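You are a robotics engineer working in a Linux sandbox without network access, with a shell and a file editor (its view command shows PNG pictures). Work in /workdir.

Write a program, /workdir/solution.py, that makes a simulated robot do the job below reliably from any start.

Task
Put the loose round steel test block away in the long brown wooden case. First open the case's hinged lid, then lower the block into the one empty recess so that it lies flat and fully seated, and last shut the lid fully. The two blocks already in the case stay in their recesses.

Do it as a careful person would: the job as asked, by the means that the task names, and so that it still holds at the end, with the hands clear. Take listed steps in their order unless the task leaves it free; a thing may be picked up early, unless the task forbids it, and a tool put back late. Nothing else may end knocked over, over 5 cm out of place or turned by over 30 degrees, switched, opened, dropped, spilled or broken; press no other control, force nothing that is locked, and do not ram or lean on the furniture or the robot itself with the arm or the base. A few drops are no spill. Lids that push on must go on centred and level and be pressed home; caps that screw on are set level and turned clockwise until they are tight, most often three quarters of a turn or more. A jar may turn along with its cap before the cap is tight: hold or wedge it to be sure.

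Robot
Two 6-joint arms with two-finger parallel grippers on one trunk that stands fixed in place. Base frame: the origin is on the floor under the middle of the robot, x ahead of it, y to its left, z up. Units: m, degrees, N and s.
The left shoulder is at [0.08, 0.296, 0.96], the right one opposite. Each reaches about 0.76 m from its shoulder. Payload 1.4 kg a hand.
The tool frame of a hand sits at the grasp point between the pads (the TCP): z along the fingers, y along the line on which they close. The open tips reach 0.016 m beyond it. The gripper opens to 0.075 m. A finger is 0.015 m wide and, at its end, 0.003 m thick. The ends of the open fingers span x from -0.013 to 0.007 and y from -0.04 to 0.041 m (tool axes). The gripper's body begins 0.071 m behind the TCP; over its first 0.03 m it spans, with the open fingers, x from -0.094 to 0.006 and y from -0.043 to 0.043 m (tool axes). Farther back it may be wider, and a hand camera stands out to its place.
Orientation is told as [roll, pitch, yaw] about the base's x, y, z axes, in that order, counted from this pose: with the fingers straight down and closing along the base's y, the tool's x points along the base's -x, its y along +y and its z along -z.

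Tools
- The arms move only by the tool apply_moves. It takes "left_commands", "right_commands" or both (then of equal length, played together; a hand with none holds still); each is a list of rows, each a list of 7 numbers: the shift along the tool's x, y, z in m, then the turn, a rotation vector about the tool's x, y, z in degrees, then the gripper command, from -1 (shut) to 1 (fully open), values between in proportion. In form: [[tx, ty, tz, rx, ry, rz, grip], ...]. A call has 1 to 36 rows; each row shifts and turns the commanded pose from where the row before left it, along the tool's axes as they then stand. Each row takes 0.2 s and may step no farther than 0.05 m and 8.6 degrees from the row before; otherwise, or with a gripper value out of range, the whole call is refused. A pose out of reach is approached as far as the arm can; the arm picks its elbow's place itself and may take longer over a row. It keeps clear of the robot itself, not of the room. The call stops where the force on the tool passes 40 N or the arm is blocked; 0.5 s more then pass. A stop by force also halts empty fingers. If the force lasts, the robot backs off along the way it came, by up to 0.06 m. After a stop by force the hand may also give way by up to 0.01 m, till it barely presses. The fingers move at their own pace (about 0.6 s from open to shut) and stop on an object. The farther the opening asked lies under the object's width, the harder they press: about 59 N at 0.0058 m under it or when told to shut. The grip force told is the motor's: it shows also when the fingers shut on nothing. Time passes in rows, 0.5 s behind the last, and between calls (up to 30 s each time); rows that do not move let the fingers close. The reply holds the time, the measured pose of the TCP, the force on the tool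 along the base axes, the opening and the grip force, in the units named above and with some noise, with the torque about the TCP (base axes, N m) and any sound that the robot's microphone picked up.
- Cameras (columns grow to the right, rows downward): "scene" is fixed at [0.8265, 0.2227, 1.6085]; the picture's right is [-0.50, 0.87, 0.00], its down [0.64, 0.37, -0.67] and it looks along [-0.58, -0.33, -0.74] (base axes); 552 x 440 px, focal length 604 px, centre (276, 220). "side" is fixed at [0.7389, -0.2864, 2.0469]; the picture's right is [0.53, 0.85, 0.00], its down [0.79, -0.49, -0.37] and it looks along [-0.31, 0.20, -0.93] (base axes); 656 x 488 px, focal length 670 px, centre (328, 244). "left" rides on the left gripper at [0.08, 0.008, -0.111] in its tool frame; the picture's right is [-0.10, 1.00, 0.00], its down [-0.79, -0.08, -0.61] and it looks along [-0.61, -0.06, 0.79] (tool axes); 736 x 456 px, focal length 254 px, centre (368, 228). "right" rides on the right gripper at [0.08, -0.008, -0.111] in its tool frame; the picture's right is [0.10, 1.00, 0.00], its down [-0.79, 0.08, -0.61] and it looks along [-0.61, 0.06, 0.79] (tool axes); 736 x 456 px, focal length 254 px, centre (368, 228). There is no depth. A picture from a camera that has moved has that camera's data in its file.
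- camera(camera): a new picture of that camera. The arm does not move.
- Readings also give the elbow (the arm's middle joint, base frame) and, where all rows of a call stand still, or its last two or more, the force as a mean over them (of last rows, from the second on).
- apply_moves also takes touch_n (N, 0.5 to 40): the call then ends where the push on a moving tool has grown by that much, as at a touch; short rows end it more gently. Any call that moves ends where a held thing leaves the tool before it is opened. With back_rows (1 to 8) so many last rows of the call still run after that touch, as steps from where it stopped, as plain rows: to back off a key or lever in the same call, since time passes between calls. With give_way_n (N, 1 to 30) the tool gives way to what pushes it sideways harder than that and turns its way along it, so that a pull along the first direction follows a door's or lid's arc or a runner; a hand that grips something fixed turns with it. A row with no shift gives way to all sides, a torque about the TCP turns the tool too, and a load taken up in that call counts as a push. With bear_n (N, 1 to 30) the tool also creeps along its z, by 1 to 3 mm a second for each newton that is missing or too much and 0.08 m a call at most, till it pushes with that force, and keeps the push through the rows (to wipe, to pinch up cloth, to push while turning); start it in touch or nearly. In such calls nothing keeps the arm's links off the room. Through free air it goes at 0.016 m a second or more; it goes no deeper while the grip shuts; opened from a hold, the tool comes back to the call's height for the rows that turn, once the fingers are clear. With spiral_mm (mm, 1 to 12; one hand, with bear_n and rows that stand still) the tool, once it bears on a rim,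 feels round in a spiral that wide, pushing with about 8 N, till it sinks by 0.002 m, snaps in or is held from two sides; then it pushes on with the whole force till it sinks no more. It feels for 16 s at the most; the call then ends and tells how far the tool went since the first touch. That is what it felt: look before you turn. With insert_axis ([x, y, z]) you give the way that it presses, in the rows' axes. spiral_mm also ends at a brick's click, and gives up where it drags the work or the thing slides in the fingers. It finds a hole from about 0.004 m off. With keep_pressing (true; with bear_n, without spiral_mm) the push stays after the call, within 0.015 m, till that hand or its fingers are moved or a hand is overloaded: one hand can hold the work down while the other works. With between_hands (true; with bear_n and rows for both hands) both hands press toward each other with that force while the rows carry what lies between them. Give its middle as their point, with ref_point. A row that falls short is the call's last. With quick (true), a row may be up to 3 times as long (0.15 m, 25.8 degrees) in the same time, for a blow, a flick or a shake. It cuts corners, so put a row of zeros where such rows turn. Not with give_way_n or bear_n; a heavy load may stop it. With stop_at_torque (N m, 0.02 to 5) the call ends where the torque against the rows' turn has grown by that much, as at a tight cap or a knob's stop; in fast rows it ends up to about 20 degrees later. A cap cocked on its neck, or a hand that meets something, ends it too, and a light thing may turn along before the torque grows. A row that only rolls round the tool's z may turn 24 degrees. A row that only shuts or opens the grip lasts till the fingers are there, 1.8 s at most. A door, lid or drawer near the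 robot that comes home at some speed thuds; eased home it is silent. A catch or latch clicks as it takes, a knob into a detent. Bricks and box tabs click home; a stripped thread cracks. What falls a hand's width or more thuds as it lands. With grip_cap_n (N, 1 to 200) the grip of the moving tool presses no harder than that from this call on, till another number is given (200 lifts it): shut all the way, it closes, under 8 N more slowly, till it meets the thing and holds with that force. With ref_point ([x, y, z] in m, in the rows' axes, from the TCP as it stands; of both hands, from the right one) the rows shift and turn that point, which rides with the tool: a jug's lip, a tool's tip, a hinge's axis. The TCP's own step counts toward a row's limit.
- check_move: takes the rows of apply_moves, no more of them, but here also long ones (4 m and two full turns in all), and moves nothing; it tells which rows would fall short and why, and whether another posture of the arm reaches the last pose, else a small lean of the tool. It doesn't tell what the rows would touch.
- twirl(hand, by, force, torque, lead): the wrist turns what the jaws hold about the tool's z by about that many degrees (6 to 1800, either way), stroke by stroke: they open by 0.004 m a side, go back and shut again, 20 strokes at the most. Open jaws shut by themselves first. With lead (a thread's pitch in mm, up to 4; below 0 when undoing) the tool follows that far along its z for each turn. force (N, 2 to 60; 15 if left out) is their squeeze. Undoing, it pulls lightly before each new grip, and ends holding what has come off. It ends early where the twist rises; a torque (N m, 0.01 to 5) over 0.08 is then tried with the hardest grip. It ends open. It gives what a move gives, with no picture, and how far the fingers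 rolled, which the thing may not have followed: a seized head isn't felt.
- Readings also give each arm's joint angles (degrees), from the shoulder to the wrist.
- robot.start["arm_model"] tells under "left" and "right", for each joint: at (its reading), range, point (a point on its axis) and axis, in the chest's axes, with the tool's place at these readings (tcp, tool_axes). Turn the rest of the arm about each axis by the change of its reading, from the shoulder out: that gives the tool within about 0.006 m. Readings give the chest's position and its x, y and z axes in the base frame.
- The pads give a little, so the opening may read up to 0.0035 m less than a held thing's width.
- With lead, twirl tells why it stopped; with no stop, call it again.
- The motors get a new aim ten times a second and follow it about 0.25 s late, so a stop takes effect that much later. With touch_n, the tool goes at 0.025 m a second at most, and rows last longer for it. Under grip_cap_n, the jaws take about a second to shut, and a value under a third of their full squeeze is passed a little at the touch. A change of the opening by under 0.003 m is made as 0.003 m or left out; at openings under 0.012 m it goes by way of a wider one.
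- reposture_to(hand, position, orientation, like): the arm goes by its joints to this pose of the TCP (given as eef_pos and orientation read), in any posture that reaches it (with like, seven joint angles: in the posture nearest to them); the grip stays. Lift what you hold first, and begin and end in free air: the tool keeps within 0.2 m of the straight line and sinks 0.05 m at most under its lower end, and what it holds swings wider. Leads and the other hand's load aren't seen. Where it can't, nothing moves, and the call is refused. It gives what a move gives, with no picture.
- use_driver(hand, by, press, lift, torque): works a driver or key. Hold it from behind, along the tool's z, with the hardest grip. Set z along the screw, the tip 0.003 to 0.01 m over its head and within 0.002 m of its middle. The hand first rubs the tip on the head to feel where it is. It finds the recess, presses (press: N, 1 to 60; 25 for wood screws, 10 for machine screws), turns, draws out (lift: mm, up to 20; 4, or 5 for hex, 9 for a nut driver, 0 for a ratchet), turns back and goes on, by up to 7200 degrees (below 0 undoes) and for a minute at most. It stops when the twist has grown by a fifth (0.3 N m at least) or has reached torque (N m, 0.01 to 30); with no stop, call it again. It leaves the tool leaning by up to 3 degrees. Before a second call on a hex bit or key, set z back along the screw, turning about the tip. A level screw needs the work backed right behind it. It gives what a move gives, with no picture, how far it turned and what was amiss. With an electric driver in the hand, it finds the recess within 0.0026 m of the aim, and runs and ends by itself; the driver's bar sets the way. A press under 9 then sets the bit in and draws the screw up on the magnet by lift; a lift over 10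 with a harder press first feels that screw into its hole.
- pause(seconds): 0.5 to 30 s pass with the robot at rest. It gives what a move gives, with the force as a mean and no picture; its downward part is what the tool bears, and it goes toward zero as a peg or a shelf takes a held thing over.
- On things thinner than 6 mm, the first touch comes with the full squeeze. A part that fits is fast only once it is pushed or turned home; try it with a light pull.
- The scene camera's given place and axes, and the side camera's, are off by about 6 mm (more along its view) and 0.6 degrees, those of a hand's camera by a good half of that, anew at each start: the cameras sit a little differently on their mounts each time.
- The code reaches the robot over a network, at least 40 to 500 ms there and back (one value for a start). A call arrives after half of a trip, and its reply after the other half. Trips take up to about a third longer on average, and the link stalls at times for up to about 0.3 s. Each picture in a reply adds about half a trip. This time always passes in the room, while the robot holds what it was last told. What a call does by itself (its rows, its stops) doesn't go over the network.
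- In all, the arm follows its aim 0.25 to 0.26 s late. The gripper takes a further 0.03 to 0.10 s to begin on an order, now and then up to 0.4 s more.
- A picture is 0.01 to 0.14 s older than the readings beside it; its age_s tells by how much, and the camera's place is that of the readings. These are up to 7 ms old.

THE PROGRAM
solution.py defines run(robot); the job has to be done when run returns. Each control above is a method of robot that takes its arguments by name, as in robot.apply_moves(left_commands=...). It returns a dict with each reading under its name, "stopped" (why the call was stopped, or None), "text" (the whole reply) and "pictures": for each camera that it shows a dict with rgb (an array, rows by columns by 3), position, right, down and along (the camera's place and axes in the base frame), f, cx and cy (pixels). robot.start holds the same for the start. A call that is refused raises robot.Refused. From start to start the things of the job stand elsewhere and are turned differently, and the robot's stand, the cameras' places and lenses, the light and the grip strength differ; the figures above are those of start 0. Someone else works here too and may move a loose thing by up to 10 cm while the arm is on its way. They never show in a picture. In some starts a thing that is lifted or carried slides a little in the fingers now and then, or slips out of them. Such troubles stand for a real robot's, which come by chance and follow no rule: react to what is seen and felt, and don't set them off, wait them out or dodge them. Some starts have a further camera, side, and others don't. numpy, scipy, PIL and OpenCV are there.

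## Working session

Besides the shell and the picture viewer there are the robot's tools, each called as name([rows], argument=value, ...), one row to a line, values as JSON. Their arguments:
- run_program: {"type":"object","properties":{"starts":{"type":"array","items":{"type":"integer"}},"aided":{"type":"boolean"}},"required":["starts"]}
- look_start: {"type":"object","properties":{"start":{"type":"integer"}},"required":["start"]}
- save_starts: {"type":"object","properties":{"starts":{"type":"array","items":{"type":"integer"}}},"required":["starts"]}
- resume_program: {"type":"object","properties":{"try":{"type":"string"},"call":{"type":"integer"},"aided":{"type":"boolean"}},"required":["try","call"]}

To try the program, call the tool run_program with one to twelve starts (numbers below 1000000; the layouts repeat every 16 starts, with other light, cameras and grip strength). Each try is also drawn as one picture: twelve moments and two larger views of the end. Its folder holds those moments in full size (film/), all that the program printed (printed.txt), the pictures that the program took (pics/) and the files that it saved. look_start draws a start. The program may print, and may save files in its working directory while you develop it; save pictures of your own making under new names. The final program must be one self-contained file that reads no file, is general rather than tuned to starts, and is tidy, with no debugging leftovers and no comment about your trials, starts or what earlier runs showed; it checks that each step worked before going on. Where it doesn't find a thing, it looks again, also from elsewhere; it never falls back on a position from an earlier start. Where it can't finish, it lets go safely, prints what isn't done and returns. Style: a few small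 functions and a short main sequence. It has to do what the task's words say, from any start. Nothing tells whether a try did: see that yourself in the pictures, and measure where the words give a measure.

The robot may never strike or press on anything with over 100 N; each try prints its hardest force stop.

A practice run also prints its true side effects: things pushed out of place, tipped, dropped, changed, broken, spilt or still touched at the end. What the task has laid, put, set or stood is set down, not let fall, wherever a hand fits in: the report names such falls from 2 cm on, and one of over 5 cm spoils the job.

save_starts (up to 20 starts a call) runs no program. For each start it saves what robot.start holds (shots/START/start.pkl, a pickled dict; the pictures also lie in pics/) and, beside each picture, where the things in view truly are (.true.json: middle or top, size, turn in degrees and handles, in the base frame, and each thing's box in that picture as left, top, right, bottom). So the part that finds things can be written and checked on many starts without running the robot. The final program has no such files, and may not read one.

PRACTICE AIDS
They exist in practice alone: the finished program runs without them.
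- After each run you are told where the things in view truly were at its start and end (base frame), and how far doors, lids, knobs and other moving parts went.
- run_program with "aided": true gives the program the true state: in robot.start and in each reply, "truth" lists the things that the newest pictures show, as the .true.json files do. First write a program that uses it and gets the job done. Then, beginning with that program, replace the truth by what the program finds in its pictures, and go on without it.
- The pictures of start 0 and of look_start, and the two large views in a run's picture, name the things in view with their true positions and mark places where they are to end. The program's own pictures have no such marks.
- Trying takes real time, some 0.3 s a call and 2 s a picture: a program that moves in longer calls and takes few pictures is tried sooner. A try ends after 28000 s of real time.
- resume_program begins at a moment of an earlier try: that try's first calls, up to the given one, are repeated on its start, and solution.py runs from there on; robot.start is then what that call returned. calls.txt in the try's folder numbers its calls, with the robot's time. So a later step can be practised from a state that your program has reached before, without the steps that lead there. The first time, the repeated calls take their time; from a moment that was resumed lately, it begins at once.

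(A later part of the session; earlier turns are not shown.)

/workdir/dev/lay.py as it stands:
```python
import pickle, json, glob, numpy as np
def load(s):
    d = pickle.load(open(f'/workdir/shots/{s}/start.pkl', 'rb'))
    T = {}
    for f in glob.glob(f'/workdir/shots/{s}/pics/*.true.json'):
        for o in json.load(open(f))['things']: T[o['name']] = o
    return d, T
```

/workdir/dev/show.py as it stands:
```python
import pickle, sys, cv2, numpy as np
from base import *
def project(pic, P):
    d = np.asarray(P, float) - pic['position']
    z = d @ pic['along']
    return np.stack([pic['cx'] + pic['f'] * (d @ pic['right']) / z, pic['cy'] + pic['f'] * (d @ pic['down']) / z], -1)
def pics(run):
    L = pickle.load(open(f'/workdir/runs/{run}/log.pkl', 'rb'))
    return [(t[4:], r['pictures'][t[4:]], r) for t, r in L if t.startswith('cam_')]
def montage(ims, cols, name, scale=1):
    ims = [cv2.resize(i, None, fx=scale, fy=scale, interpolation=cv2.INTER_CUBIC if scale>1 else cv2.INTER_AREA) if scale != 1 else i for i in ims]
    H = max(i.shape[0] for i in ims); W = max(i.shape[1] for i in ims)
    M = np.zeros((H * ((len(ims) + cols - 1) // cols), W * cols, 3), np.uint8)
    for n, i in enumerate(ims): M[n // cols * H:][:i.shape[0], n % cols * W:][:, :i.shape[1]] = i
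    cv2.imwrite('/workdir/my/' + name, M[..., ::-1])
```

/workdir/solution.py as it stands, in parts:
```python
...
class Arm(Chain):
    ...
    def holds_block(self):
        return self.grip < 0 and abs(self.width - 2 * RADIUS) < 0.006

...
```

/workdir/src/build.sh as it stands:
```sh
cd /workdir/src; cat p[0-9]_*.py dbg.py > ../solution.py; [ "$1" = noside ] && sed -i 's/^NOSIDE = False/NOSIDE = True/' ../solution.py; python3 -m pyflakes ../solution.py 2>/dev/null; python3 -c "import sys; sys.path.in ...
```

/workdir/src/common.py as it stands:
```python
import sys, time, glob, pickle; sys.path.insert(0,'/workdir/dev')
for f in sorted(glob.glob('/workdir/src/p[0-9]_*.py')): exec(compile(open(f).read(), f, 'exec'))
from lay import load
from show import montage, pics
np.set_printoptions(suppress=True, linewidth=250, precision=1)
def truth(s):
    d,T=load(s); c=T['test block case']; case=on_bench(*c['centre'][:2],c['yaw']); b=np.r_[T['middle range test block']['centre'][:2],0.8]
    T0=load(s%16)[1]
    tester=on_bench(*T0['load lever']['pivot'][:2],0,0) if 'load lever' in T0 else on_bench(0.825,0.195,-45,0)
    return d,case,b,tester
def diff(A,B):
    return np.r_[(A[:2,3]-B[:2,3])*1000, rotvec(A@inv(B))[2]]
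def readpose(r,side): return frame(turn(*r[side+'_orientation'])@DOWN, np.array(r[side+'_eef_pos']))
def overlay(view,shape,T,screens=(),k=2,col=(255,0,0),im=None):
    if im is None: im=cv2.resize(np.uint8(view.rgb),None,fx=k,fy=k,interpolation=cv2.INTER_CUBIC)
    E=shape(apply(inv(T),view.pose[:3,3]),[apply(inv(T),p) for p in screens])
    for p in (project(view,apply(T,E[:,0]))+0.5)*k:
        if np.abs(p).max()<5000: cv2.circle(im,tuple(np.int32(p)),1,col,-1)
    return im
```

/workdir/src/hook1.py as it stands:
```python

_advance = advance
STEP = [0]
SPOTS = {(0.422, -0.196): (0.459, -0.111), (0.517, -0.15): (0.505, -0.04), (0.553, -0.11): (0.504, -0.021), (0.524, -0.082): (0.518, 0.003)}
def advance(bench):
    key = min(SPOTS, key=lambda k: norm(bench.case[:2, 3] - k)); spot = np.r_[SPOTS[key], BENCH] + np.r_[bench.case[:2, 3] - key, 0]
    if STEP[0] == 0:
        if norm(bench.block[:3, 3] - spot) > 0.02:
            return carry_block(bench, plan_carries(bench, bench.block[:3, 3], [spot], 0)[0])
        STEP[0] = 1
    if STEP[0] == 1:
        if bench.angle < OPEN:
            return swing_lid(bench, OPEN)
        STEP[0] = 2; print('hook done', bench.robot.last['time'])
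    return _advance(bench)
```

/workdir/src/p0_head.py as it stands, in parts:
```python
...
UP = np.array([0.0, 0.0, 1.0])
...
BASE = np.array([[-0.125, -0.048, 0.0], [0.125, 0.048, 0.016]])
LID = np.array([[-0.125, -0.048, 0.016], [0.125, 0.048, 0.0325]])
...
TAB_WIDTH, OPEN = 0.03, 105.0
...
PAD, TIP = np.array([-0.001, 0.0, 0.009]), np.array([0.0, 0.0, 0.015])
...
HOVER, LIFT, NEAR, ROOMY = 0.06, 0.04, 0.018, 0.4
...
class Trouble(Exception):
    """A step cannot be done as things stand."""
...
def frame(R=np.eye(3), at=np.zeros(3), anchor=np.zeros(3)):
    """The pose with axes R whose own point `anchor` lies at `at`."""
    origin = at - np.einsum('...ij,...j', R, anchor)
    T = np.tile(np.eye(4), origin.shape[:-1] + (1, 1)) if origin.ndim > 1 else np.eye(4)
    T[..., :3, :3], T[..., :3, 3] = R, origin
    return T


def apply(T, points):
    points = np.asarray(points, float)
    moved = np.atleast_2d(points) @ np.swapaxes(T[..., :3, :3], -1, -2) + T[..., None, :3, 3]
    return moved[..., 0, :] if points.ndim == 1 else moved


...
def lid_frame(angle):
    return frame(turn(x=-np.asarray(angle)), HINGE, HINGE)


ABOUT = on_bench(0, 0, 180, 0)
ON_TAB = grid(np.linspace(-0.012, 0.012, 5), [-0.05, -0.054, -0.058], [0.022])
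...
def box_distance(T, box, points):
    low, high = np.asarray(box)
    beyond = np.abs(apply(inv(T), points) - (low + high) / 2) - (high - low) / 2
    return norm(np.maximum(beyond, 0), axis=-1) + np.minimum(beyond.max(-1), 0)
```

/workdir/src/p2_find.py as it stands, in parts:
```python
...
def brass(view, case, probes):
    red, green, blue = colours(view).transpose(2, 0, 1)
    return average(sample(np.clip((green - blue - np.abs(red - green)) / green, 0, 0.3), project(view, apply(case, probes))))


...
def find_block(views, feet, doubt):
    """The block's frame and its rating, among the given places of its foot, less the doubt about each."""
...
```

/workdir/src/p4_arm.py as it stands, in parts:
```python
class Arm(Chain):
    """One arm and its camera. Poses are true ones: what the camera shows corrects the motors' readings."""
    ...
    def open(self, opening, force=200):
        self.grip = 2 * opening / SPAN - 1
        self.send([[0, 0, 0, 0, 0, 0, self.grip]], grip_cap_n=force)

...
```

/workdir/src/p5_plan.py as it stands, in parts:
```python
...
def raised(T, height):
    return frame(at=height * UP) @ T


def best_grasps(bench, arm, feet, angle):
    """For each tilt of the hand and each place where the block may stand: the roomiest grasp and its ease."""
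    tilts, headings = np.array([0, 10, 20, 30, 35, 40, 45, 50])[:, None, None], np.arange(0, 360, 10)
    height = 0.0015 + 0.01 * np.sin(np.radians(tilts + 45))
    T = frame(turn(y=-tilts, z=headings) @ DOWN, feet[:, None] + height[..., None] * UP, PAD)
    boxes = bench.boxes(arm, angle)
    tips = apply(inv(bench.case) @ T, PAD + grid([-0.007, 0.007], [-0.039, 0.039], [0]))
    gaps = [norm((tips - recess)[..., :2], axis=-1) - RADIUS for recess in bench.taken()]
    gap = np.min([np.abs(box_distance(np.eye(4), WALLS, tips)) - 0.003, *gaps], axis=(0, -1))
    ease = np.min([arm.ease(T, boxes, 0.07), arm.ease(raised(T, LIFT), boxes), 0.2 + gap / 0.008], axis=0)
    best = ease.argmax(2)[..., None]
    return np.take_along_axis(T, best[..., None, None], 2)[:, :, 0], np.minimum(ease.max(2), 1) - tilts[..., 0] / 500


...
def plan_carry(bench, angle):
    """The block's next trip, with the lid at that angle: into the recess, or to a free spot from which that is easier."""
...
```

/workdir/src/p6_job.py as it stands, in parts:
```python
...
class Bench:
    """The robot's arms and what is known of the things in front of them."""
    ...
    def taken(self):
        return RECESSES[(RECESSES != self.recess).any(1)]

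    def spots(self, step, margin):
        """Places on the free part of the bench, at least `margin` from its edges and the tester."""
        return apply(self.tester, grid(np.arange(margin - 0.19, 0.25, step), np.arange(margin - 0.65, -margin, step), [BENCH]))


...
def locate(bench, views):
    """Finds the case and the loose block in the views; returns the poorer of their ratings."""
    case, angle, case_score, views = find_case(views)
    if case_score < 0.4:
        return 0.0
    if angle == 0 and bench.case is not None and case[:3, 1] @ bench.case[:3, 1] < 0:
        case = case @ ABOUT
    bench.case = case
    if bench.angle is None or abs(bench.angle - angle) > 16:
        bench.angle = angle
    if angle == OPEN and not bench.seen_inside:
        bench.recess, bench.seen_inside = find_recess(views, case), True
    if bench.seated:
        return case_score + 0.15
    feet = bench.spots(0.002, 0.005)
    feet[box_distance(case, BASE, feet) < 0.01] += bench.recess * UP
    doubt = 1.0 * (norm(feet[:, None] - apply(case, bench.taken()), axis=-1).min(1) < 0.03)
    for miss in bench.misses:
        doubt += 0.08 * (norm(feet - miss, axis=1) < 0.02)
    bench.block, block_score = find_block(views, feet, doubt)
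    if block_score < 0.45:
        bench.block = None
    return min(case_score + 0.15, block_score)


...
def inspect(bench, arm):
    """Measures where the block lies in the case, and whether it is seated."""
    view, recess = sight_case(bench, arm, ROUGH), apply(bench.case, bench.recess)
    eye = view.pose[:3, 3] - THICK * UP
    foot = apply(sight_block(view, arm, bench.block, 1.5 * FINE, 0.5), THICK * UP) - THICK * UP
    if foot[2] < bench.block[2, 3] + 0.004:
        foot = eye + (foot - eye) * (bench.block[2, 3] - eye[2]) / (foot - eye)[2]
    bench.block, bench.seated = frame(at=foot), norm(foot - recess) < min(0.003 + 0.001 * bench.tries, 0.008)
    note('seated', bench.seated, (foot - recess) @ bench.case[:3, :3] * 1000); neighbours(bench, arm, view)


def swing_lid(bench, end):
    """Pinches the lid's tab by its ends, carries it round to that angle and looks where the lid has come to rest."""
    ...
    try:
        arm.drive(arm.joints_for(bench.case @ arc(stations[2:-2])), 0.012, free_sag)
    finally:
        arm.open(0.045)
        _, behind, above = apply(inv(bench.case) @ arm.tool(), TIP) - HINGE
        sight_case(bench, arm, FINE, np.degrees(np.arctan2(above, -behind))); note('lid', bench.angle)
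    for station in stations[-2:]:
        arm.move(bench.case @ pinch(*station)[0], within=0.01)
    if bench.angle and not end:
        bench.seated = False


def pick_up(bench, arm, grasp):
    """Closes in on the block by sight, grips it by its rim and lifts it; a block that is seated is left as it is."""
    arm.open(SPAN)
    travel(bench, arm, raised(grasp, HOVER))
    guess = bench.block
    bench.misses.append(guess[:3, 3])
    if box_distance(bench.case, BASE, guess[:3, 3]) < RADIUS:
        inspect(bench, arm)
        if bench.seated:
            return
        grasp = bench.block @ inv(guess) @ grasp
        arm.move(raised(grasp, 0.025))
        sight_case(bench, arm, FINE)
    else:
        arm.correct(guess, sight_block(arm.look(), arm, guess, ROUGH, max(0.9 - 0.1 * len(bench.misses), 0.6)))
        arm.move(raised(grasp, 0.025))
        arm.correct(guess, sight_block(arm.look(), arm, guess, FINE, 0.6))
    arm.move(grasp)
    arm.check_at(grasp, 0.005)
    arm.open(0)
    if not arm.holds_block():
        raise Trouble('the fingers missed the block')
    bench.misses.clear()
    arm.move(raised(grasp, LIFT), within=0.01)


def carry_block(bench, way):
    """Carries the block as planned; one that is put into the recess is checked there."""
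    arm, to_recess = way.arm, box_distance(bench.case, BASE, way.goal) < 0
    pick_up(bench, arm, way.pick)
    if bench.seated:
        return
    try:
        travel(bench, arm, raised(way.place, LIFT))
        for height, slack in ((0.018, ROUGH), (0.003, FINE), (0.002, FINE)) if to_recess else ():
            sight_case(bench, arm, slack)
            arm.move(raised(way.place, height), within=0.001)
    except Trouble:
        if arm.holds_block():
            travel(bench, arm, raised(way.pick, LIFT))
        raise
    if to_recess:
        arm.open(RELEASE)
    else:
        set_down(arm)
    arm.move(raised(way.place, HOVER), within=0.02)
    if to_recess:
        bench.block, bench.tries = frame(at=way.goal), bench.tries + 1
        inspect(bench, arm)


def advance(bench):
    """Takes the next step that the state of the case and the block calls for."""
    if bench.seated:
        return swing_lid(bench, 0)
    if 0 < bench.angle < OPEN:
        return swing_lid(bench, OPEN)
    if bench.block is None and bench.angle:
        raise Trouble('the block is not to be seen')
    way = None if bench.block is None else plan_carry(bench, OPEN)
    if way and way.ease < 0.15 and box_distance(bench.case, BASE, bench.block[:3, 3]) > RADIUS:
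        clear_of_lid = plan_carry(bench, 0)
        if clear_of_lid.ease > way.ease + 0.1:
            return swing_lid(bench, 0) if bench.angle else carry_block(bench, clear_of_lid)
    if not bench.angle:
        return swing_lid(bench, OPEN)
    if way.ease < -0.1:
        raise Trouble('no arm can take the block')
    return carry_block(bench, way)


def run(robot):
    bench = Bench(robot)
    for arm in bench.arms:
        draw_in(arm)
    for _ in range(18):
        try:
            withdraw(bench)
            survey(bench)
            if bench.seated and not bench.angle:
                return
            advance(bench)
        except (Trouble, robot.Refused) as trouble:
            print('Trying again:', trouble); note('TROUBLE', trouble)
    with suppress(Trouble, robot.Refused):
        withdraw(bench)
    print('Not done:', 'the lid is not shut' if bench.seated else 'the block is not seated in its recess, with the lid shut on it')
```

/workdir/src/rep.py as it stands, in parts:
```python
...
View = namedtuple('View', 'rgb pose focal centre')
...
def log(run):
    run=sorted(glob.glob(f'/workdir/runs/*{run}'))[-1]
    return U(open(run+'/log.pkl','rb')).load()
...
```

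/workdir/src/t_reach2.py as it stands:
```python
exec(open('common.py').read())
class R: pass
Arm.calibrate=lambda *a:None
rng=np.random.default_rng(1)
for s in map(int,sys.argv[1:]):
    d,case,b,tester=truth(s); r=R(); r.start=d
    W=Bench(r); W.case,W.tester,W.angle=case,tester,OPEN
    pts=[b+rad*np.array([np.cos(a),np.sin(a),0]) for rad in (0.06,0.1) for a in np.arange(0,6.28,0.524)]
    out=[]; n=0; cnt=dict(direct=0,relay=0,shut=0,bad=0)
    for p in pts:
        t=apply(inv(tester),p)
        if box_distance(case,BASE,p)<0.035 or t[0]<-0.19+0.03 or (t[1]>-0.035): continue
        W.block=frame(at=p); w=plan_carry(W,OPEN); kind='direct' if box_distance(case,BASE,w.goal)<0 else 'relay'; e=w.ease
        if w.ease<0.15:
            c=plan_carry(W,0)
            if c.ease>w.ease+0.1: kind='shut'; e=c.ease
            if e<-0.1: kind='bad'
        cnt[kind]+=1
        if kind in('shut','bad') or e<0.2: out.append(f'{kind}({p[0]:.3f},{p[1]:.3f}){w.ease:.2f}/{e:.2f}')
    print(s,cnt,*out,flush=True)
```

View /workdir/my/rep.png

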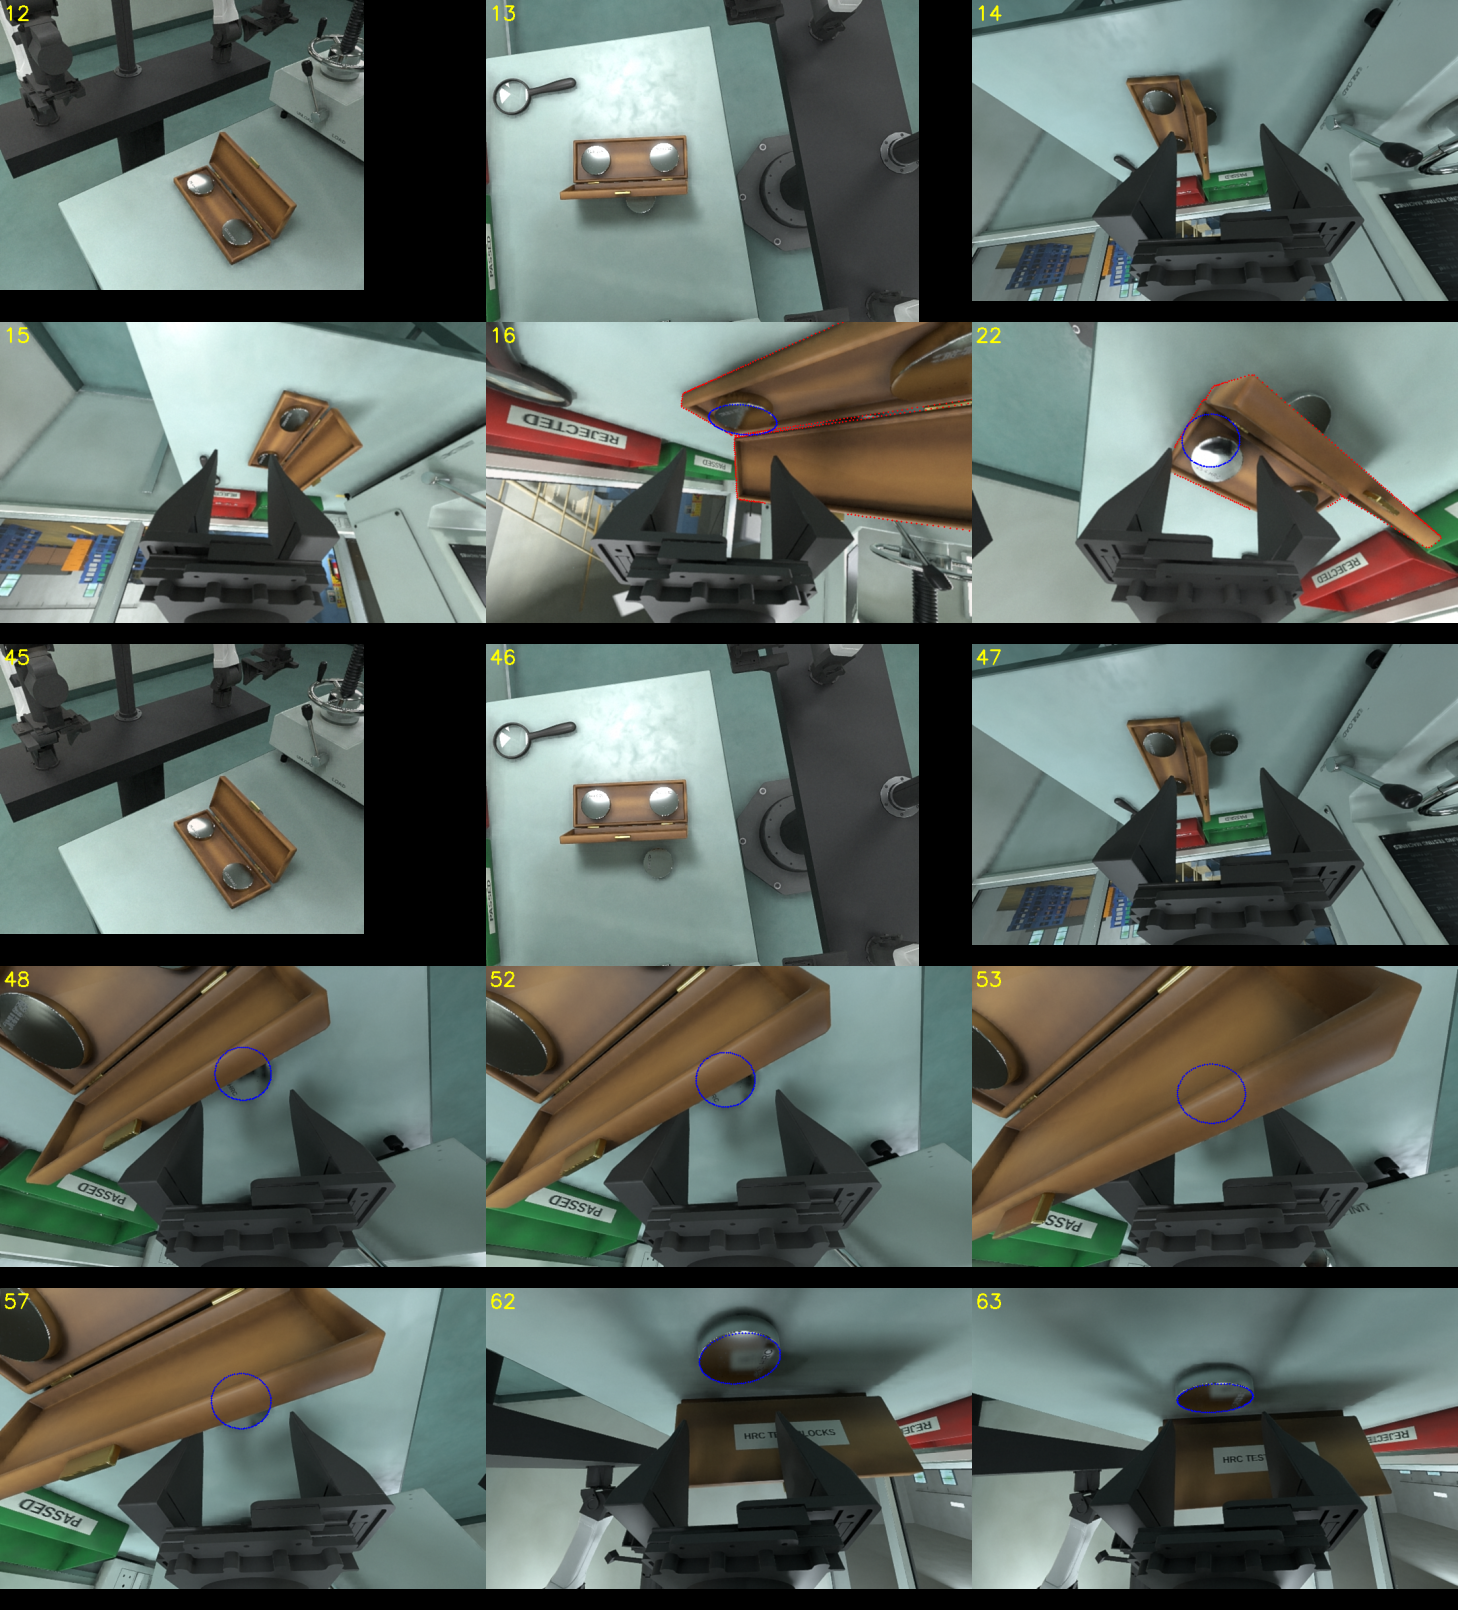

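```bash
cd /workdir/src; cat > t_cy.py <<'E'
exec(open('common.py').read())
class R: pass
Arm.calibrate=lambda *a:None
out=[]
for s in range(16):
    d,case,b,tester=truth(s); r=R(); r.start=d
    W=Bench(r); W.case,W.tester,W.angle=case,tester,OPEN; W.block=frame(at=b); w=plan_carry(W,OPEN)
    out.append(f"{s}:{w.arm.side[0]}{w.ease:.2f}t{np.degrees(np.arccos(-w.pick[2,2])):.0f}"+('R' if box_distance(case,BASE,w.goal)>0 else ''))
print(*out)
E
python3 t_cy.py; python3 - <<'E'
s=open('p5_plan.py').read()
s=s.replace('''    ease = np.min([arm.ease(T, boxes, 0.07), arm.ease(raised(T, LIFT), boxes), 0.2 + gap / 0.008], axis=0)
''','''    sight = np.linspace(apply(raised(T, LIFT), arm.lens[:3, 3]), apply(T, PAD), 12)
    in_sight = box_distance(bench.case @ lid_frame(angle), LID, sight).min(0) / 0.02 - 0.5
    ease = np.min([arm.ease(T, boxes, 0.07), arm.ease(raised(T, LIFT), boxes), 0.2 + gap / 0.008, in_sight], axis=0)
''')
open('p5_plan.py','w').write(s)
s=open('p6_job.py').read()
s=s.replace('''    feet[box_distance(case, BASE, feet) < 0.01] += bench.recess * UP
    doubt = 1.0 * (norm(feet[:, None] - apply(case, bench.taken()), axis=-1).min(1) < 0.03)
    for miss in bench.misses:
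        doubt += 0.08 * (norm(feet - miss, axis=1) < 0.02)
    bench.block, block_score = find_block(views, feet, doubt)
    if block_score < 0.45:
        bench.block = None
''','''    in_case = box_distance(case, BASE, feet) < 0.01
    feet[in_case] += bench.recess * UP
    doubt = 1.0 * (bench.at_other_block(feet) if bench.tries else in_case)
    for miss in bench.misses:
        doubt += 0.08 * (norm(feet - miss, axis=1) < 0.02)
    block, block_score = find_block(views, feet, doubt)
    if block_score > (0.62 if bench.angle and not bench.tries else 0.45):
        bench.block = block
    elif bench.misses:
        bench.block = None
''')
s=s.replace('''    def spots(self''','''    def at_other_block(self, feet):
        return norm(feet[..., None, :] - apply(self.case, self.taken()), axis=-1).min(-1) < 0.035

    def spots(self''')
s=s.replace('''    bench.block, bench.seated = frame(at=foot)''','''    if bench.at_other_block(foot):
        raise Trouble('that is one of the blocks that stay')
    bench.block, bench.seated = frame(at=foot)''')
s=s.replace('''    if bench.seated:
        return
    try:
''','''    if bench.seated:
        return
    bench.tries += to_recess
    try:
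''')
s=s.replace('''    if to_recess:
        bench.block, bench.tries = frame(at=way.goal), bench.tries + 1
        inspect''','''    bench.block = frame(at=way.goal)
    if to_recess:
        inspect''')
s=s.replace('''    if bench.block is None and bench.angle:
        raise Trouble('the block is not to be seen')
    way = None if bench.block is None else plan_carry(bench, OPEN)
    if way and way.ease < 0.15''','''    if bench.block is None:  # the lid may be hiding it
        return swing_lid(bench, 0 if bench.angle else OPEN)
    way = plan_carry(bench, OPEN)
    if way.ease < 0.15''')
s=s.replace('''    if bench.angle and not end:
        bench.seated = False
''','''    bench.misses.clear()
    if bench.angle and not end:
        bench.seated = False
''')
open('p6_job.py','w').write(s)
E
python3 t_cy.py; (python3 t_reach2.py 2 7 9  > o1.txt &  python3 t_reach2.py 10 13 14 > o2.txt; wait); cat o1.txt o2.txt
```

```text
0:r0.92t40 1:r0.91t45 2:l0.62t45 3:r0.92t40 4:l0.91t45 5:l0.91t45 6:r0.91t45 7:r0.83t45 8:r0.91t45 9:r0.57t0 10:r0.91t45 11:l0.92t40 12:r0.91t45 13:l0.51t45R 14:l0.92t40 15:r0.92t40
0:r0.92t40 1:r0.91t45 2:l0.62t45 3:r0.92t40 4:l0.91t45 5:l0.91t45 6:r0.91t45 7:r0.83t45 8:r0.91t45 9:r0.57t0 10:r0.91t45 11:l0.92t40 12:r0.91t45 13:l0.51t45R 14:l0.92t40 15:r0.92t40
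2 {'direct': 16, 'relay': 0, 'shut': 0, 'bad': 0}
7 {'direct': 12, 'relay': 2, 'shut': 5, 'bad': 0} shut(0.379,-0.077)-0.12/0.78 shut(0.409,-0.085)-0.47/0.77 shut(0.439,-0.077)0.03/0.76 shut(0.459,-0.111)-1.05/0.76 shut(0.496,-0.075)0.04/0.78
9 {'direct': 15, 'relay': 2, 'shut': 3, 'bad': 0} shut(0.418,-0.050)0.00/0.78 shut(0.448,-0.042)-0.36/0.76 shut(0.505,-0.040)-0.23/0.74
10 {'direct': 14, 'relay': 4, 'shut': 3, 'bad': 0} shut(0.454,-0.035)-0.52/0.77 shut(0.504,-0.021)-0.82/0.76 shut(0.541,0.015)0.01/0.74
13 {'direct': 14, 'relay': 2, 'shut': 2, 'bad': 0} shut(0.483,0.023)-0.81/0.75 shut(0.518,0.003)-1.21/0.73
14 {'direct': 21, 'relay': 0, 'shut': 0, 'bad': 0}
```

```bash
cd /workdir/src; cat > hook2.py <<'E'

_sight = sight_case
COUNT = [0]
def sight_case(bench, arm, *a):
    v = _sight(bench, arm, *a); COUNT[0] += 1
    key = bench.case[0, 3] * 1000
    if norm(bench.case[:2, 3] - [0.524, -0.082]) > 0.03:
        when = {True: 1, False: 2}[bench.case[1, 3] < -0.025]
        if COUNT[0] == when:
            arm.shift = arm.shift + bench.case[:3, :3] @ ([0.05, 0.0, 0] if when == 1 else [-0.02, 0.025, 0]); print('hook: shifted at look', when)
        if COUNT[0] > 4 and arm.holds_block() and COUNT[0] < 100:
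            COUNT[0] = 100; arm.shift = arm.shift + bench.case[:3, :3] @ [0.03, 0.02, 0]; print('hook: shifted with block')
    return v
E
sed -i 's/(0.524, -0.082): (0.518, 0.003)/(0.524, -0.082): (0.54, 0.003)/; s/^    if STEP\[0\] == 0:/    if norm(bench.case[:2, 3] - key) > 0.03: STEP[0] = 2\n    if STEP[0] == 0:/' hook1.py
sh build.sh noside; cat hook1.py hook2.py >> ../solution.py; sed -i 's/for _ in range(18)/for _ in range(22)/' ../solution.py; python3 -c "
import sys; sys.path.insert(0,'/workdir'); import solution"
```

```text
(no output)
```

run_program(starts=[429,417,431,422])

```text
start 429: the program ran to its end; ended at 595 s after 254 calls; force stops 0; side effects: none; picture: runs/027_start429/film.png
truly, at the start (base frame, m): block case lid middle [0.524, -0.083, 0.828], turned to -0.0 degrees (shut 0.0, open 105.0); middle range test block middle [0.431, 0.053, 0.806], turned 9.0 degrees; block case top [0.524, -0.082, 0.807], turned -6.0 degrees; load lever middle [0.466, 0.261, 0.942], turned to -0.0 degrees (shut 0.0, open 60.0); handwheel middle [0.425, 0.4, 1.009], turned to -0.0 degrees (shut -1350.0, open 1560.0); test block case middle [0.524, -0.082, 0.808], turned -6.0 degrees; anvil middle [0.428, 0.4, 1.129], slid to -0.0 (shut -0.03, open 0.035)
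truly, at the end (base frame, m): block case lid middle [0.525, -0.082, 0.828], turned to -0.0 degrees (shut 0.0, open 105.0); middle range test block middle [0.525, -0.084, 0.813], turned 137.0 degrees; block case top [0.525, -0.081, 0.807], turned -6.0 degrees; handwheel middle [0.425, 0.4, 1.009], turned to -0.0 degrees (shut -1350.0, open 1560.0); load lever middle [0.466, 0.261, 0.942], turned to -0.0 degrees (shut 0.0, open 60.0); anvil middle [0.428, 0.4, 1.129], slid to -0.0 (shut -0.03, open 0.035); test block case middle [0.525, -0.081, 0.808], turned -6.0 degrees
truly, parts that move: block case lid turns from 0 (shut) to 105 (open) degrees: -0 at the start, -0 to 105 on the way, -0 at the end; load lever turns from 0 (shut) to 60 (open) degrees: -0 at the start, -0 to -0 on the way, -0 at the end; handwheel turns from -1350 (shut) to 1560 (open) degrees: -0 at the start, -0 to -0 on the way, -0 at the end; anvil slides from -30 (shut) to 35 (open) mm: -0 at the start, -0 to -0 on the way, -0 at the end; diamond indenter slides from 0 (shut) to 5 (open) mm: -0 at the start, -0 to -0 on the way, -0 at the end
Trying again: the block does not show as expected
Trying again: stopped in row 3 (left hand): the held thing left the tool; the commanded pose is now the measured one
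hook done 213.5
Trying again: the block does not show as expected
Trying again: stopped in row 1 (left hand): the held thing left the tool; the commanded pose is now the measured one
t 594.8

start 417: the program ran to its end; ended at 480 s after 215 calls; force stops 0; side effects: none; picture: runs/027_start417/film.png
truly, at the start (base frame, m): block case lid middle [0.569, -0.037, 0.828], turned to -0.0 degrees (shut 0.0, open 105.0); middle range test block middle [0.352, 0.025, 0.806], turned 111.0 degrees; block case top [0.569, -0.037, 0.807], turned -79.0 degrees; load lever middle [0.466, 0.261, 0.942], turned to -0.0 degrees (shut 0.0, open 60.0); handwheel middle [0.425, 0.4, 1.009], turned to -0.0 degrees (shut -1350.0, open 1560.0); anvil middle [0.428, 0.4, 1.129], slid to -0.0 (shut -0.03, open 0.035); test block case middle [0.569, -0.037, 0.808], turned -79.0 degrees; magnifying glass middle [0.63, -0.27, 0.809], turned 5.0 degrees
truly, at the end (base frame, m): block case lid middle [0.568, -0.037, 0.828], turned to -0.0 degrees (shut 0.0, open 105.0); middle range test block middle [0.57, -0.038, 0.813], turned 100.0 degrees; block case top [0.568, -0.037, 0.807], turned -79.0 degrees; handwheel middle [0.425, 0.4, 1.009], turned to -0.0 degrees (shut -1350.0, open 1560.0); load lever middle [0.466, 0.261, 0.942], turned to -0.0 degrees (shut 0.0, open 60.0); anvil middle [0.428, 0.4, 1.129], slid to -0.0 (shut -0.03, open 0.035)
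truly, parts that move: block case lid turns from 0 (shut) to 105 (open) degrees: -0 at the start, -0 to 105 on the way, -0 at the end; load lever turns from 0 (shut) to 60 (open) degrees: -0 at the start, -0 to -0 on the way, -0 at the end; handwheel turns from -1350 (shut) to 1560 (open) degrees: -0 at the start, -0 to -0 on the way, -0 at the end; anvil slides from -30 (shut) to 35 (open) mm: -0 at the start, -0 to -0 on the way, -0 at the end
hook: shifted at look 1
Trying again: the fingers missed the lid's tab
Trying again: the fingers missed the lid's tab
Trying again: the fingers missed the lid's tab
Trying again: the fingers missed the lid's tab
hook: shifted with block
Trying again: the case does not show as expected
Trying again: stopped in row 7 (right hand): the held thing left the tool; the commanded pose is now the measured one
t 480.2

start 431: the program ran to its end; ended at 287 s after 132 calls; force stops 0; side effects: none; picture: runs/027_start431/film.png
truly, at the start (base frame, m): block case lid middle [0.576, 0.032, 0.828], turned to -0.0 degrees (shut 0.0, open 105.0); middle range test block middle [0.373, -0.143, 0.806], turned -22.0 degrees; block case top [0.576, 0.032, 0.807], turned -37.0 degrees; load lever middle [0.466, 0.261, 0.942], turned to -0.0 degrees (shut 0.0, open 60.0); handwheel middle [0.425, 0.4, 1.009], turned to -0.0 degrees (shut -1350.0, open 1560.0); anvil middle [0.428, 0.4, 1.129], slid to -0.0 (shut -0.03, open 0.035); test block case middle [0.576, 0.032, 0.808], turned -37.0 degrees
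truly, at the end (base frame, m): block case lid middle [0.576, 0.032, 0.828], turned to -0.0 degrees (shut 0.0, open 105.0); middle range test block middle [0.575, 0.032, 0.813], turned 26.0 degrees; block case top [0.576, 0.032, 0.807], turned -37.0 degrees; handwheel middle [0.425, 0.4, 1.009], turned to -0.0 degrees (shut -1350.0, open 1560.0); load lever middle [0.466, 0.261, 0.942], turned to -0.0 degrees (shut 0.0, open 60.0); anvil middle [0.428, 0.4, 1.129], slid to -0.0 (shut -0.03, open 0.035)
truly, parts that move: block case lid turns from 0 (shut) to 105 (open) degrees: -0 at the start, -0 to 105 on the way, -0 at the end; load lever turns from 0 (shut) to 60 (open) degrees: -0 at the start, -0 to -0 on the way, -0 at the end; handwheel turns from -1350 (shut) to 1560 (open) degrees: -0 at the start, -0 to -0 on the way, -0 at the end; anvil slides from -30 (shut) to 35 (open) mm: -0 at the start, -0 to -0 on the way, -0 at the end; diamond indenter slides from 0 (shut) to 5 (open) mm: -0 at the start, -0 to -0 on the way, -0 at the end
hook: shifted at look 2
Trying again: the case does not show as expected
hook: shifted with block
Trying again: the case does not show as expected
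t 286.6

start 422: the program ran to its end; ended at 460 s after 208 calls; force stops 0; side effects: none; picture: runs/027_start422/film.png
truly, at the start (base frame, m): block case lid middle [0.602, -0.068, 0.828], turned to -0.0 degrees (shut 0.0, open 105.0); middle range test block middle [0.389, 0.005, 0.806], turned -111.0 degrees; block case top [0.602, -0.068, 0.807], turned -31.0 degrees; handwheel middle [0.475, 0.35, 1.009], turned to -0.0 degrees (shut -1350.0, open 1560.0); anvil middle [0.478, 0.35, 1.129], slid to -0.0 (shut -0.03, open 0.035); load lever middle [0.516, 0.211, 0.942], turned to -0.0 degrees (shut 0.0, open 60.0); test block case middle [0.602, -0.068, 0.808], turned -31.0 degrees; load dial middle [0.5, 0.222, 1.41], turned to 60.0 degrees (shut -60.0, open 60.0)
truly, at the end (base frame, m): block case lid middle [0.6, -0.07, 0.828], turned to -0.0 degrees (shut 0.0, open 105.0); middle range test block middle [0.601, -0.07, 0.813], turned -125.0 degrees; block case top [0.6, -0.07, 0.807], turned -30.0 degrees; handwheel middle [0.475, 0.35, 1.009], turned to -0.0 degrees (shut -1350.0, open 1560.0); anvil middle [0.478, 0.35, 1.129], slid to -0.0 (shut -0.03, open 0.035); load lever middle [0.516, 0.211, 0.942], turned to -0.0 degrees (shut 0.0, open 60.0)
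truly, parts that move: block case lid turns from 0 (shut) to 105 (open) degrees: -0 at the start, -0 to 105 on the way, -0 at the end; handwheel turns from -1350 (shut) to 1560 (open) degrees: -0 at the start, -0 to -0 on the way, -0 at the end; anvil slides from -30 (shut) to 35 (open) mm: -0 at the start, -0 to -0 on the way, -0 at the end; load lever turns from 0 (shut) to 60 (open) degrees: -0 at the start, -0 to -0 on the way, -0 at the end; load dial turns from -60 (shut) to 60 (open) degrees: 60 at the start, 60 to 60 on the way, 60 at the end; diamond indenter slides from 0 (shut) to 5 (open) mm: -0 at the start, -0 to -0 on the way, -0 at the end
hook: shifted at look 1
Trying again: the fingers missed the lid's tab
Trying again: the fingers missed the lid's tab
hook: shifted with block
Trying again: the case does not show as expected
Trying again: the fingers missed the lid's tab
Trying again: stopped in row 3 (right hand): the held thing left the tool; the commanded pose is now the measured one
t 459.5
```

```bash
cd /workdir/src; python3 brief.py 027; python3 rep.py 027_start417 | grep -v 'plan_route\|plan_swing\|plan_carry\|find_block' | cut -c1-130 | sed -n 2,90p; python3 rep.py 027_start417 q 3 4 5 7 8 9 11 12 13 15 16 17 19 20 21 >/dev/null
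```

```text
417(1): r0.91t45 | #4c0.61 | #5c0.59 | #5 T:the fingers missed the lid | l-0.37t45 | r-0.49t0 relay | #9 T:the fingers missed the lid | l-0.43t45 | r-0.55t0 relay | #13 T:the fingers missed the lid | l-0.43t45 | r-0.55t0 relay | #17 T:the fingers missed the lid | #27c0.47 | #27 T:the case does not show as  | #30 T:LEFT | #37 True [0.3 2.1] nb 1 2 | ~
422(6): r0.91t45 | #4c0.58 | #5c0.61 | #5 T:the fingers missed the lid | l0.46t50 | #9 T:the fingers missed the lid | #19c0.47 | #19 T:the case does not show as  | #26 True [1.6 0.6] nb 0 1 | #30 T:the fingers missed the lid | #35 T:LEFT
429(13): #4b0.16 | #4 T:the block does not show as | #7 T:LEFT | blk0.39 | blk0.56 | blk0.54 | r-0.72t0 | l0.76t30 relay | ~ | l-1.08t50 | l0.76t35 relay | #24b0.65 | #24 T:the block does not show as | l-1.08t50 | l0.76t35 relay | #27 T:LEFT | r-0.95t0 | l0.76t35 relay | #42 True [-0.2 -3.1] nb 0 1
431(15): r0.92t40 | #5c0.48 | #5 T:the case does not show as  | #15c0.44 | #15 T:the case does not show as  | #22 True [-1.8 -1.2] nb 0 1
brass 19 0.04
brass 19 0.2
find_case [578.1 -40.8 -80. ] 0.0 0.89
  grip 0.0499 0.1
 fit#3 case 1.00 n258 a0.0 [-11.4   9.7   7.1] [-0.6 -3.3  0.9]
  move 4 err [-1.3 -0.3 -0.5] [-0.1 -0.  -0. ] F [5.0, 3.6, -2.3]
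 fit#4 case 0.61 n256 a0.0 [-0.7 -1.5  3.2] [ 0.1  0.3 -0.8]
  move 3 err [-0.4  0.8 -0.3] [ 0.1 -0.2 -0. ] F [3.3, 2.5, -0.7]
 fit#5 case 0.59 n201 a0.0 [-0.2 -0.4  0.2] [-0.  -0.  -0.2]
  move 4 err [-2.1  1.1 -1.9] [0.1 0.3 0.3] F [-0.5, 0.0, 1.9]
  grip 0.0 10.2
brass 15 0.07
brass 15 0.23
TROUBLE the fingers missed the lid's tab
  grip 0.0499 0.1
  move 1 err [2.4 1.3 3. ] [ 0.4 -0.4 -0.1] F [-0.5, -0.7, -2.1]
brass 19 0.04
brass 19 0.2
find_case [578.1 -40.8 -80. ] 0.0 0.89
  grip 0.0499 0.0
 fit#7 case 0.97 n528 a0.0 [-10.8  10.9   9.7] [-0.9 -3.   1. ]
  move 2 err [-0.3 -0.  -0.6] [-0.1  0.1 -0.1] F [-12.7, -6.2, 0.0]
 fit#8 case 0.97 n609 a0.0 [ 0.3 -0.2  0.1] [ 0.   0.1 -0. ]
  move 4 err [1.4 1.1 2.5] [ 0.2 -0.4 -0. ] F [8.9, 3.9, -1.0]
 fit#9 case 0.95 n575 a0.0 [-0.2  1.6  0.9] [0.1 0.  0.3]
  move 3 err [ 0.2 -0.2  0.8] [-0.   0.4 -0.1] F [-7.9, -3.5, -0.1]
  grip 0.0 0.5
brass 15 0.09
brass 15 0.05
TROUBLE the fingers missed the lid's tab
  grip 0.0499 0.1
  move 2 err [-2.8 -2.5 -6.6] [-0.6  1.   0. ] F [-11.3, -5.2, -1.3]
brass 19 0.04
brass 19 0.19
find_case [578.1 -41.7 -80. ] 0.0 0.89
  grip 0.0499 0.0
 fit#11 case 0.96 n533 a7.0 [-6.8 12.3 -0.5] [-2.2  3.9  0.9]
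  move 4 err [0.4 0.4 0. ] [ 0.1 -0.3  0.2] F [11.8, 6.1, -0.4]
 fit#12 case 0.98 n611 a0.0 [0.5 0.6 1.6] [ 0.2 -0.1  0.1]
  move 4 err [0.8 1.8 1.4] [ 0.2 -0.2  0. ] F [12.9, 7.4, -0.7]
 fit#13 case 0.93 n581 a0.0 [-0.1  1.2 -0.7] [0.1 0.2 0.2]
  move 4 err [0.6 0.5 1.2] [ 0.2 -0.4 -0.1] F [-3.8, -2.6, -1.4]
  grip 0.0 2.9
brass 15 0.09
brass 15 0.05
TROUBLE the fingers missed the lid's tab
  grip 0.0506 0.0
  move 2 err [-0.6 -0.5 -0.5] [0.  0.3 0.1] F [13.2, 7.8, 0.5]
brass 19 0.19
brass 19 0.04
find_case [578.1 -41.7 -80. ] 0.0 0.89
  grip 0.0506 0.0
 fit#15 case 0.97 n533 a0.0 [-12.1  11.    9.3] [-0.9 -2.9  0.9]
  move 2 err [0.3 0.5 0.4] [ 0.2 -0.2 -0. ] F [-0.2, -0.2, 0.5]
 fit#16 case 0.98 n609 a0.0 [0.8 0.9 0.9] [ 0.1 -0.1  0.1]
  move 4 err [2.  0.9 1.2] [ 0.2 -0.7 -0. ] F [-3.8, -3.5, -0.6]
 fit#17 case 0.95 n579 a0.0 [-0.1  0.8  0.1] [0.1 0.1 0.2]
  move 4 err [0.2 0.8 1.1] [ 0. -0.  0.] F [-6.8, -5.1, 0.7]
  grip 0.0 19.1
brass 15 0.08
brass 15 0.06
TROUBLE the fingers missed the lid's tab
  grip 0.0499 0.0
  move 2 err [-2.8 -0.5 -7.9] [-0.4  0.8 -0.1] F [-14.4, -7.5, -1.7]
brass 19 0.2
brass 19 0.05
find_case [576.7 -40.8 -78.7] 0.0 0.89
  grip 0.0499 0.1
 fit#19 case 1.00 n232 a0.0 [-11.2  11.    6.6] [-0.5 -3.2 -0.2]
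  move 2 err [-0.3 -0.8 -0.3] [-0.1  0.3 -0.1] F [0.4, 0.4, 0.9]
 fit#20 case 0.98 n254 a0.0 [ 0.6 -0.3  1.8] [ 0.1  0.  -0.3]
  move 4 err [0.3 0.2 1.9] [ 0.2 -0.5 -0. ] F [3.7, 3.1, -1.4]
 fit#21 case 0.98 n203 a0.0 [0.4 0.  1.2] [0.  0.1 0.1]
  move 0 err [-0.2  0.2  0.7] [ 0.2 -0.6 -0.1] F [3.7, 3.1, -1.4]
  grip 0.0297 16.2
  grip 0.0446 0.0
 fit#22 case 0.84 n590 a105.0 [ 0.4 -4.   2.9] [-0.2  0.4 -0.2]
lid 105.0
  move 2 err [-1.5 -0.7 -1.2] [-0.3  0.2  0.1] F [6.1, 3.1, -0.3]
  move 1 err [1.3 1.2 2. ] [ 0.1 -0.1  0.1] F [7.2, 3.6, 0.9]
  move 1 err [0.1 0.1 0.1] [ 0.2 -0.4  0.1] F [-1.3, -0.8, -2.6]
find_case [577.7 -42.5 -80. ] 105.0 0.91
  grip 0.0747 0.1
 fit#24 block 0.98 n96 aNone [-9.7 15.5  9.3] [ 0.5 -2.2  0.3]
  move 1 err [0.6 0.3 0.8] [0.3 0.  0.3] F [0.8, 0.0, 3.3]
 fit#25 block 0.99 n96 aNone [-1.4 -0.3  0.8] [0.3 0.1 0. ]
  move 1 err [-0.   0.4  0.3] [-0.3  0.1  0. ] F [1.0, 0.2, 1.4]
  grip 0.063 53.9
  move 2 err [ 0.6 -0.9  0.9] [-0.1 -0.1 -0. ] F [2.1, 4.9, -5.9]
```

View /workdir/my/rep.png

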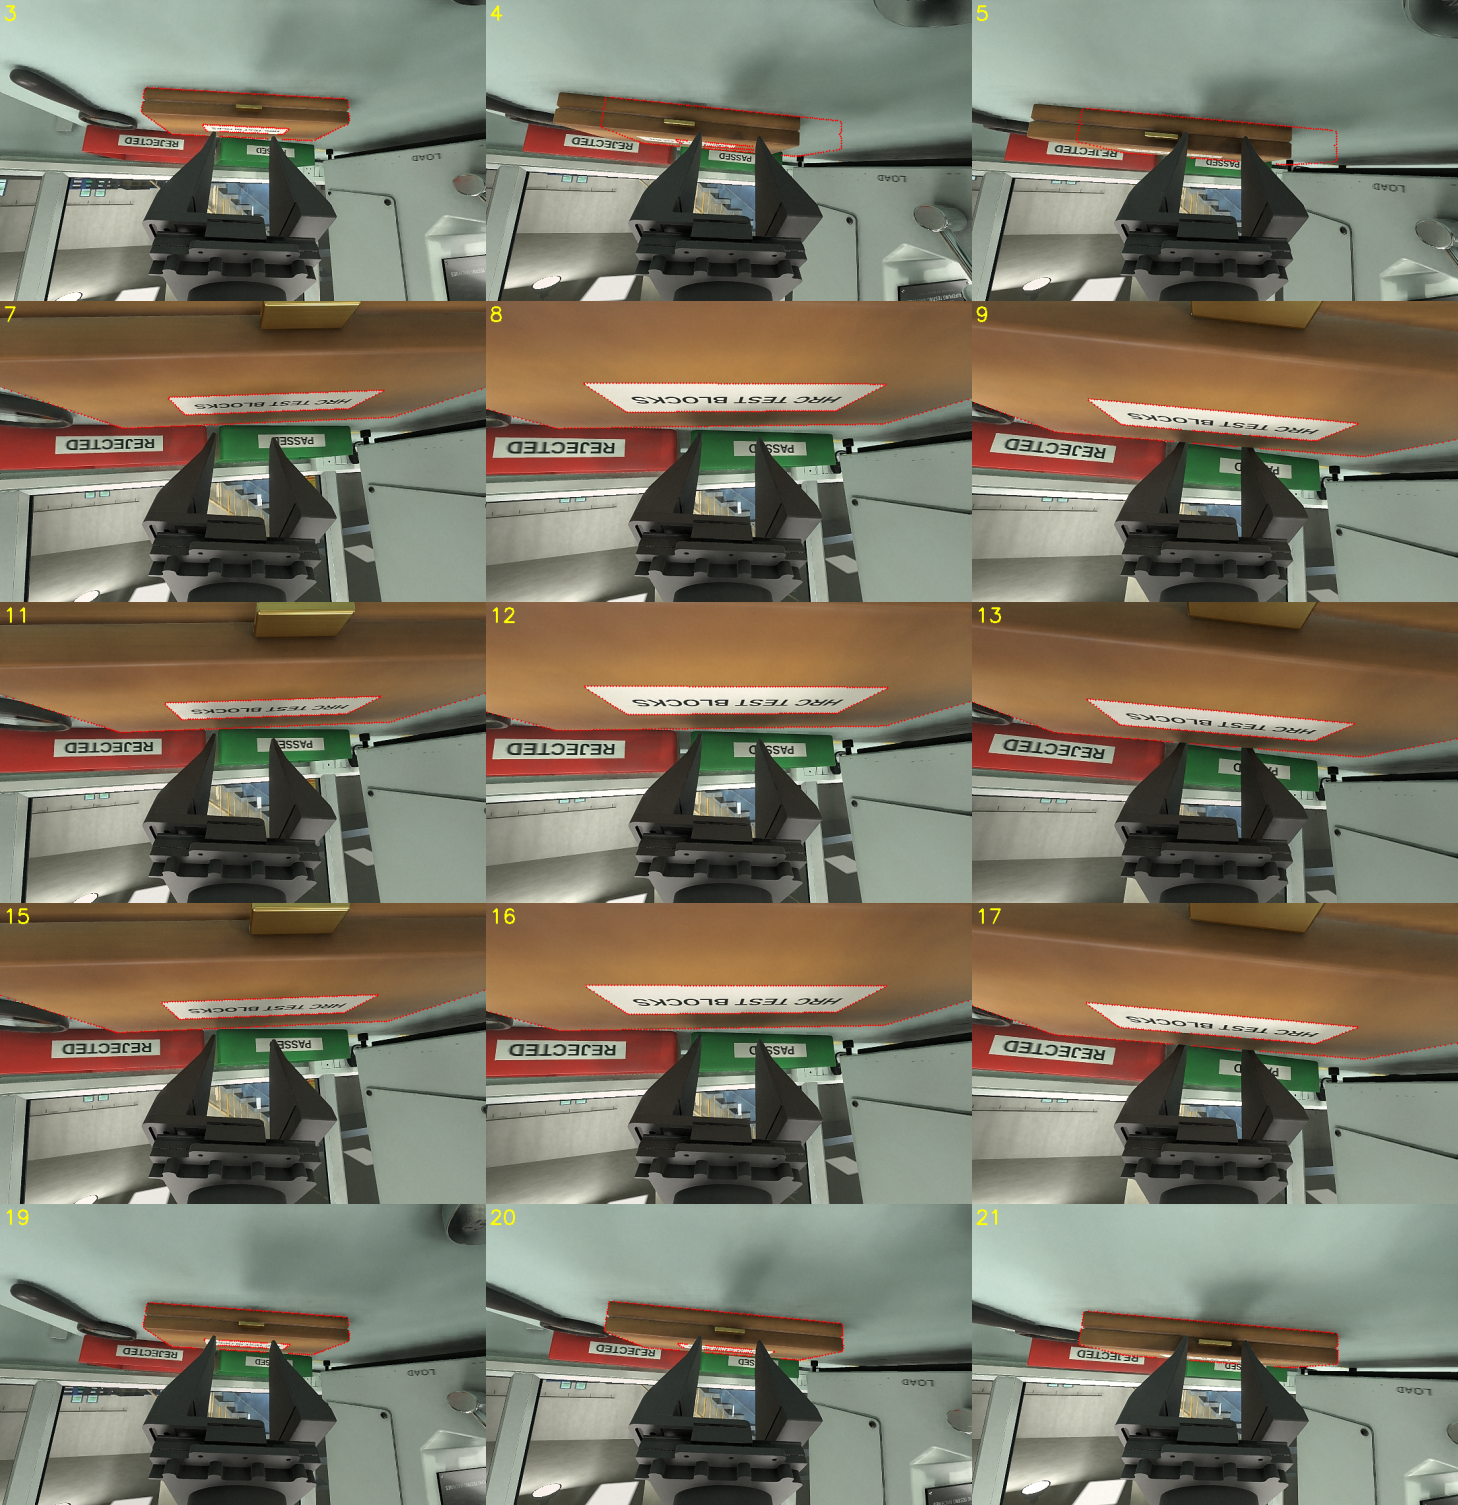

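```bash
cd /workdir/src; cat > t_brass.py <<'E'
exec(open('common.py').read())
from rep import log
import re
M=[];H=[]
for run in [p.split('/')[-1] for p in sorted(glob.glob('/workdir/runs/02[0-9]_start*'))]:
    L=log(run); b=[]; k0=0; rgb=None; best=None; seq=[]
    for k,r in L:
        if k.startswith('cam_'): rgb=r['pictures'][k[4:]]['rgb']
        if k=='note' and r.startswith('brass 19'): b.append(float(r.split()[-1]))
        if k=='note' and r.startswith('find_case') and b:
            n=len(b)//2; M.append((round(abs(sum(b[:n])-sum(b[n:])),2),run[4:],n)); b=[]
        if k=='fit' and r['kind']=='case' and r['ang']==0 and r['share']>0.55:
            v=View(np.float32(rgb),*r['view'][1:]); T=r['T']
            seq.append((brass(v,T,ON_TAB),brass(v,T,ON_TAB+[0.04,0,0]),brass(v,T@ABOUT,ON_TAB)))
        if k=='note' and r.startswith('  grip') and float(r.split()[1])<0.036:
            if len(seq)>=3: H.append((run[9:],float(r.split()[1]),np.array(seq[-3:]).round(2)))
            seq=[]
        if k=='note' and r.startswith('plan_swing'): seq=[]
print(sorted(M)[:14])
for n,w,s in H:
    if w<0.02 or (s[:,0]-s[:,1]).min()<0.1: print(n,w,*[' '.join(f'{x:.2f}' for x in a)+' |' for a in s])
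print(len(H))
E
python3 t_brass.py
```

```text
Traceback (most recent call last):
  File "/workdir/src/t_brass.py", line 12, in <module>
    if k=='fit' and r['kind']=='case' and r['ang']==0 and r['share']>0.55:
                                          ~^^^^^^^
KeyError: 'ang'
```

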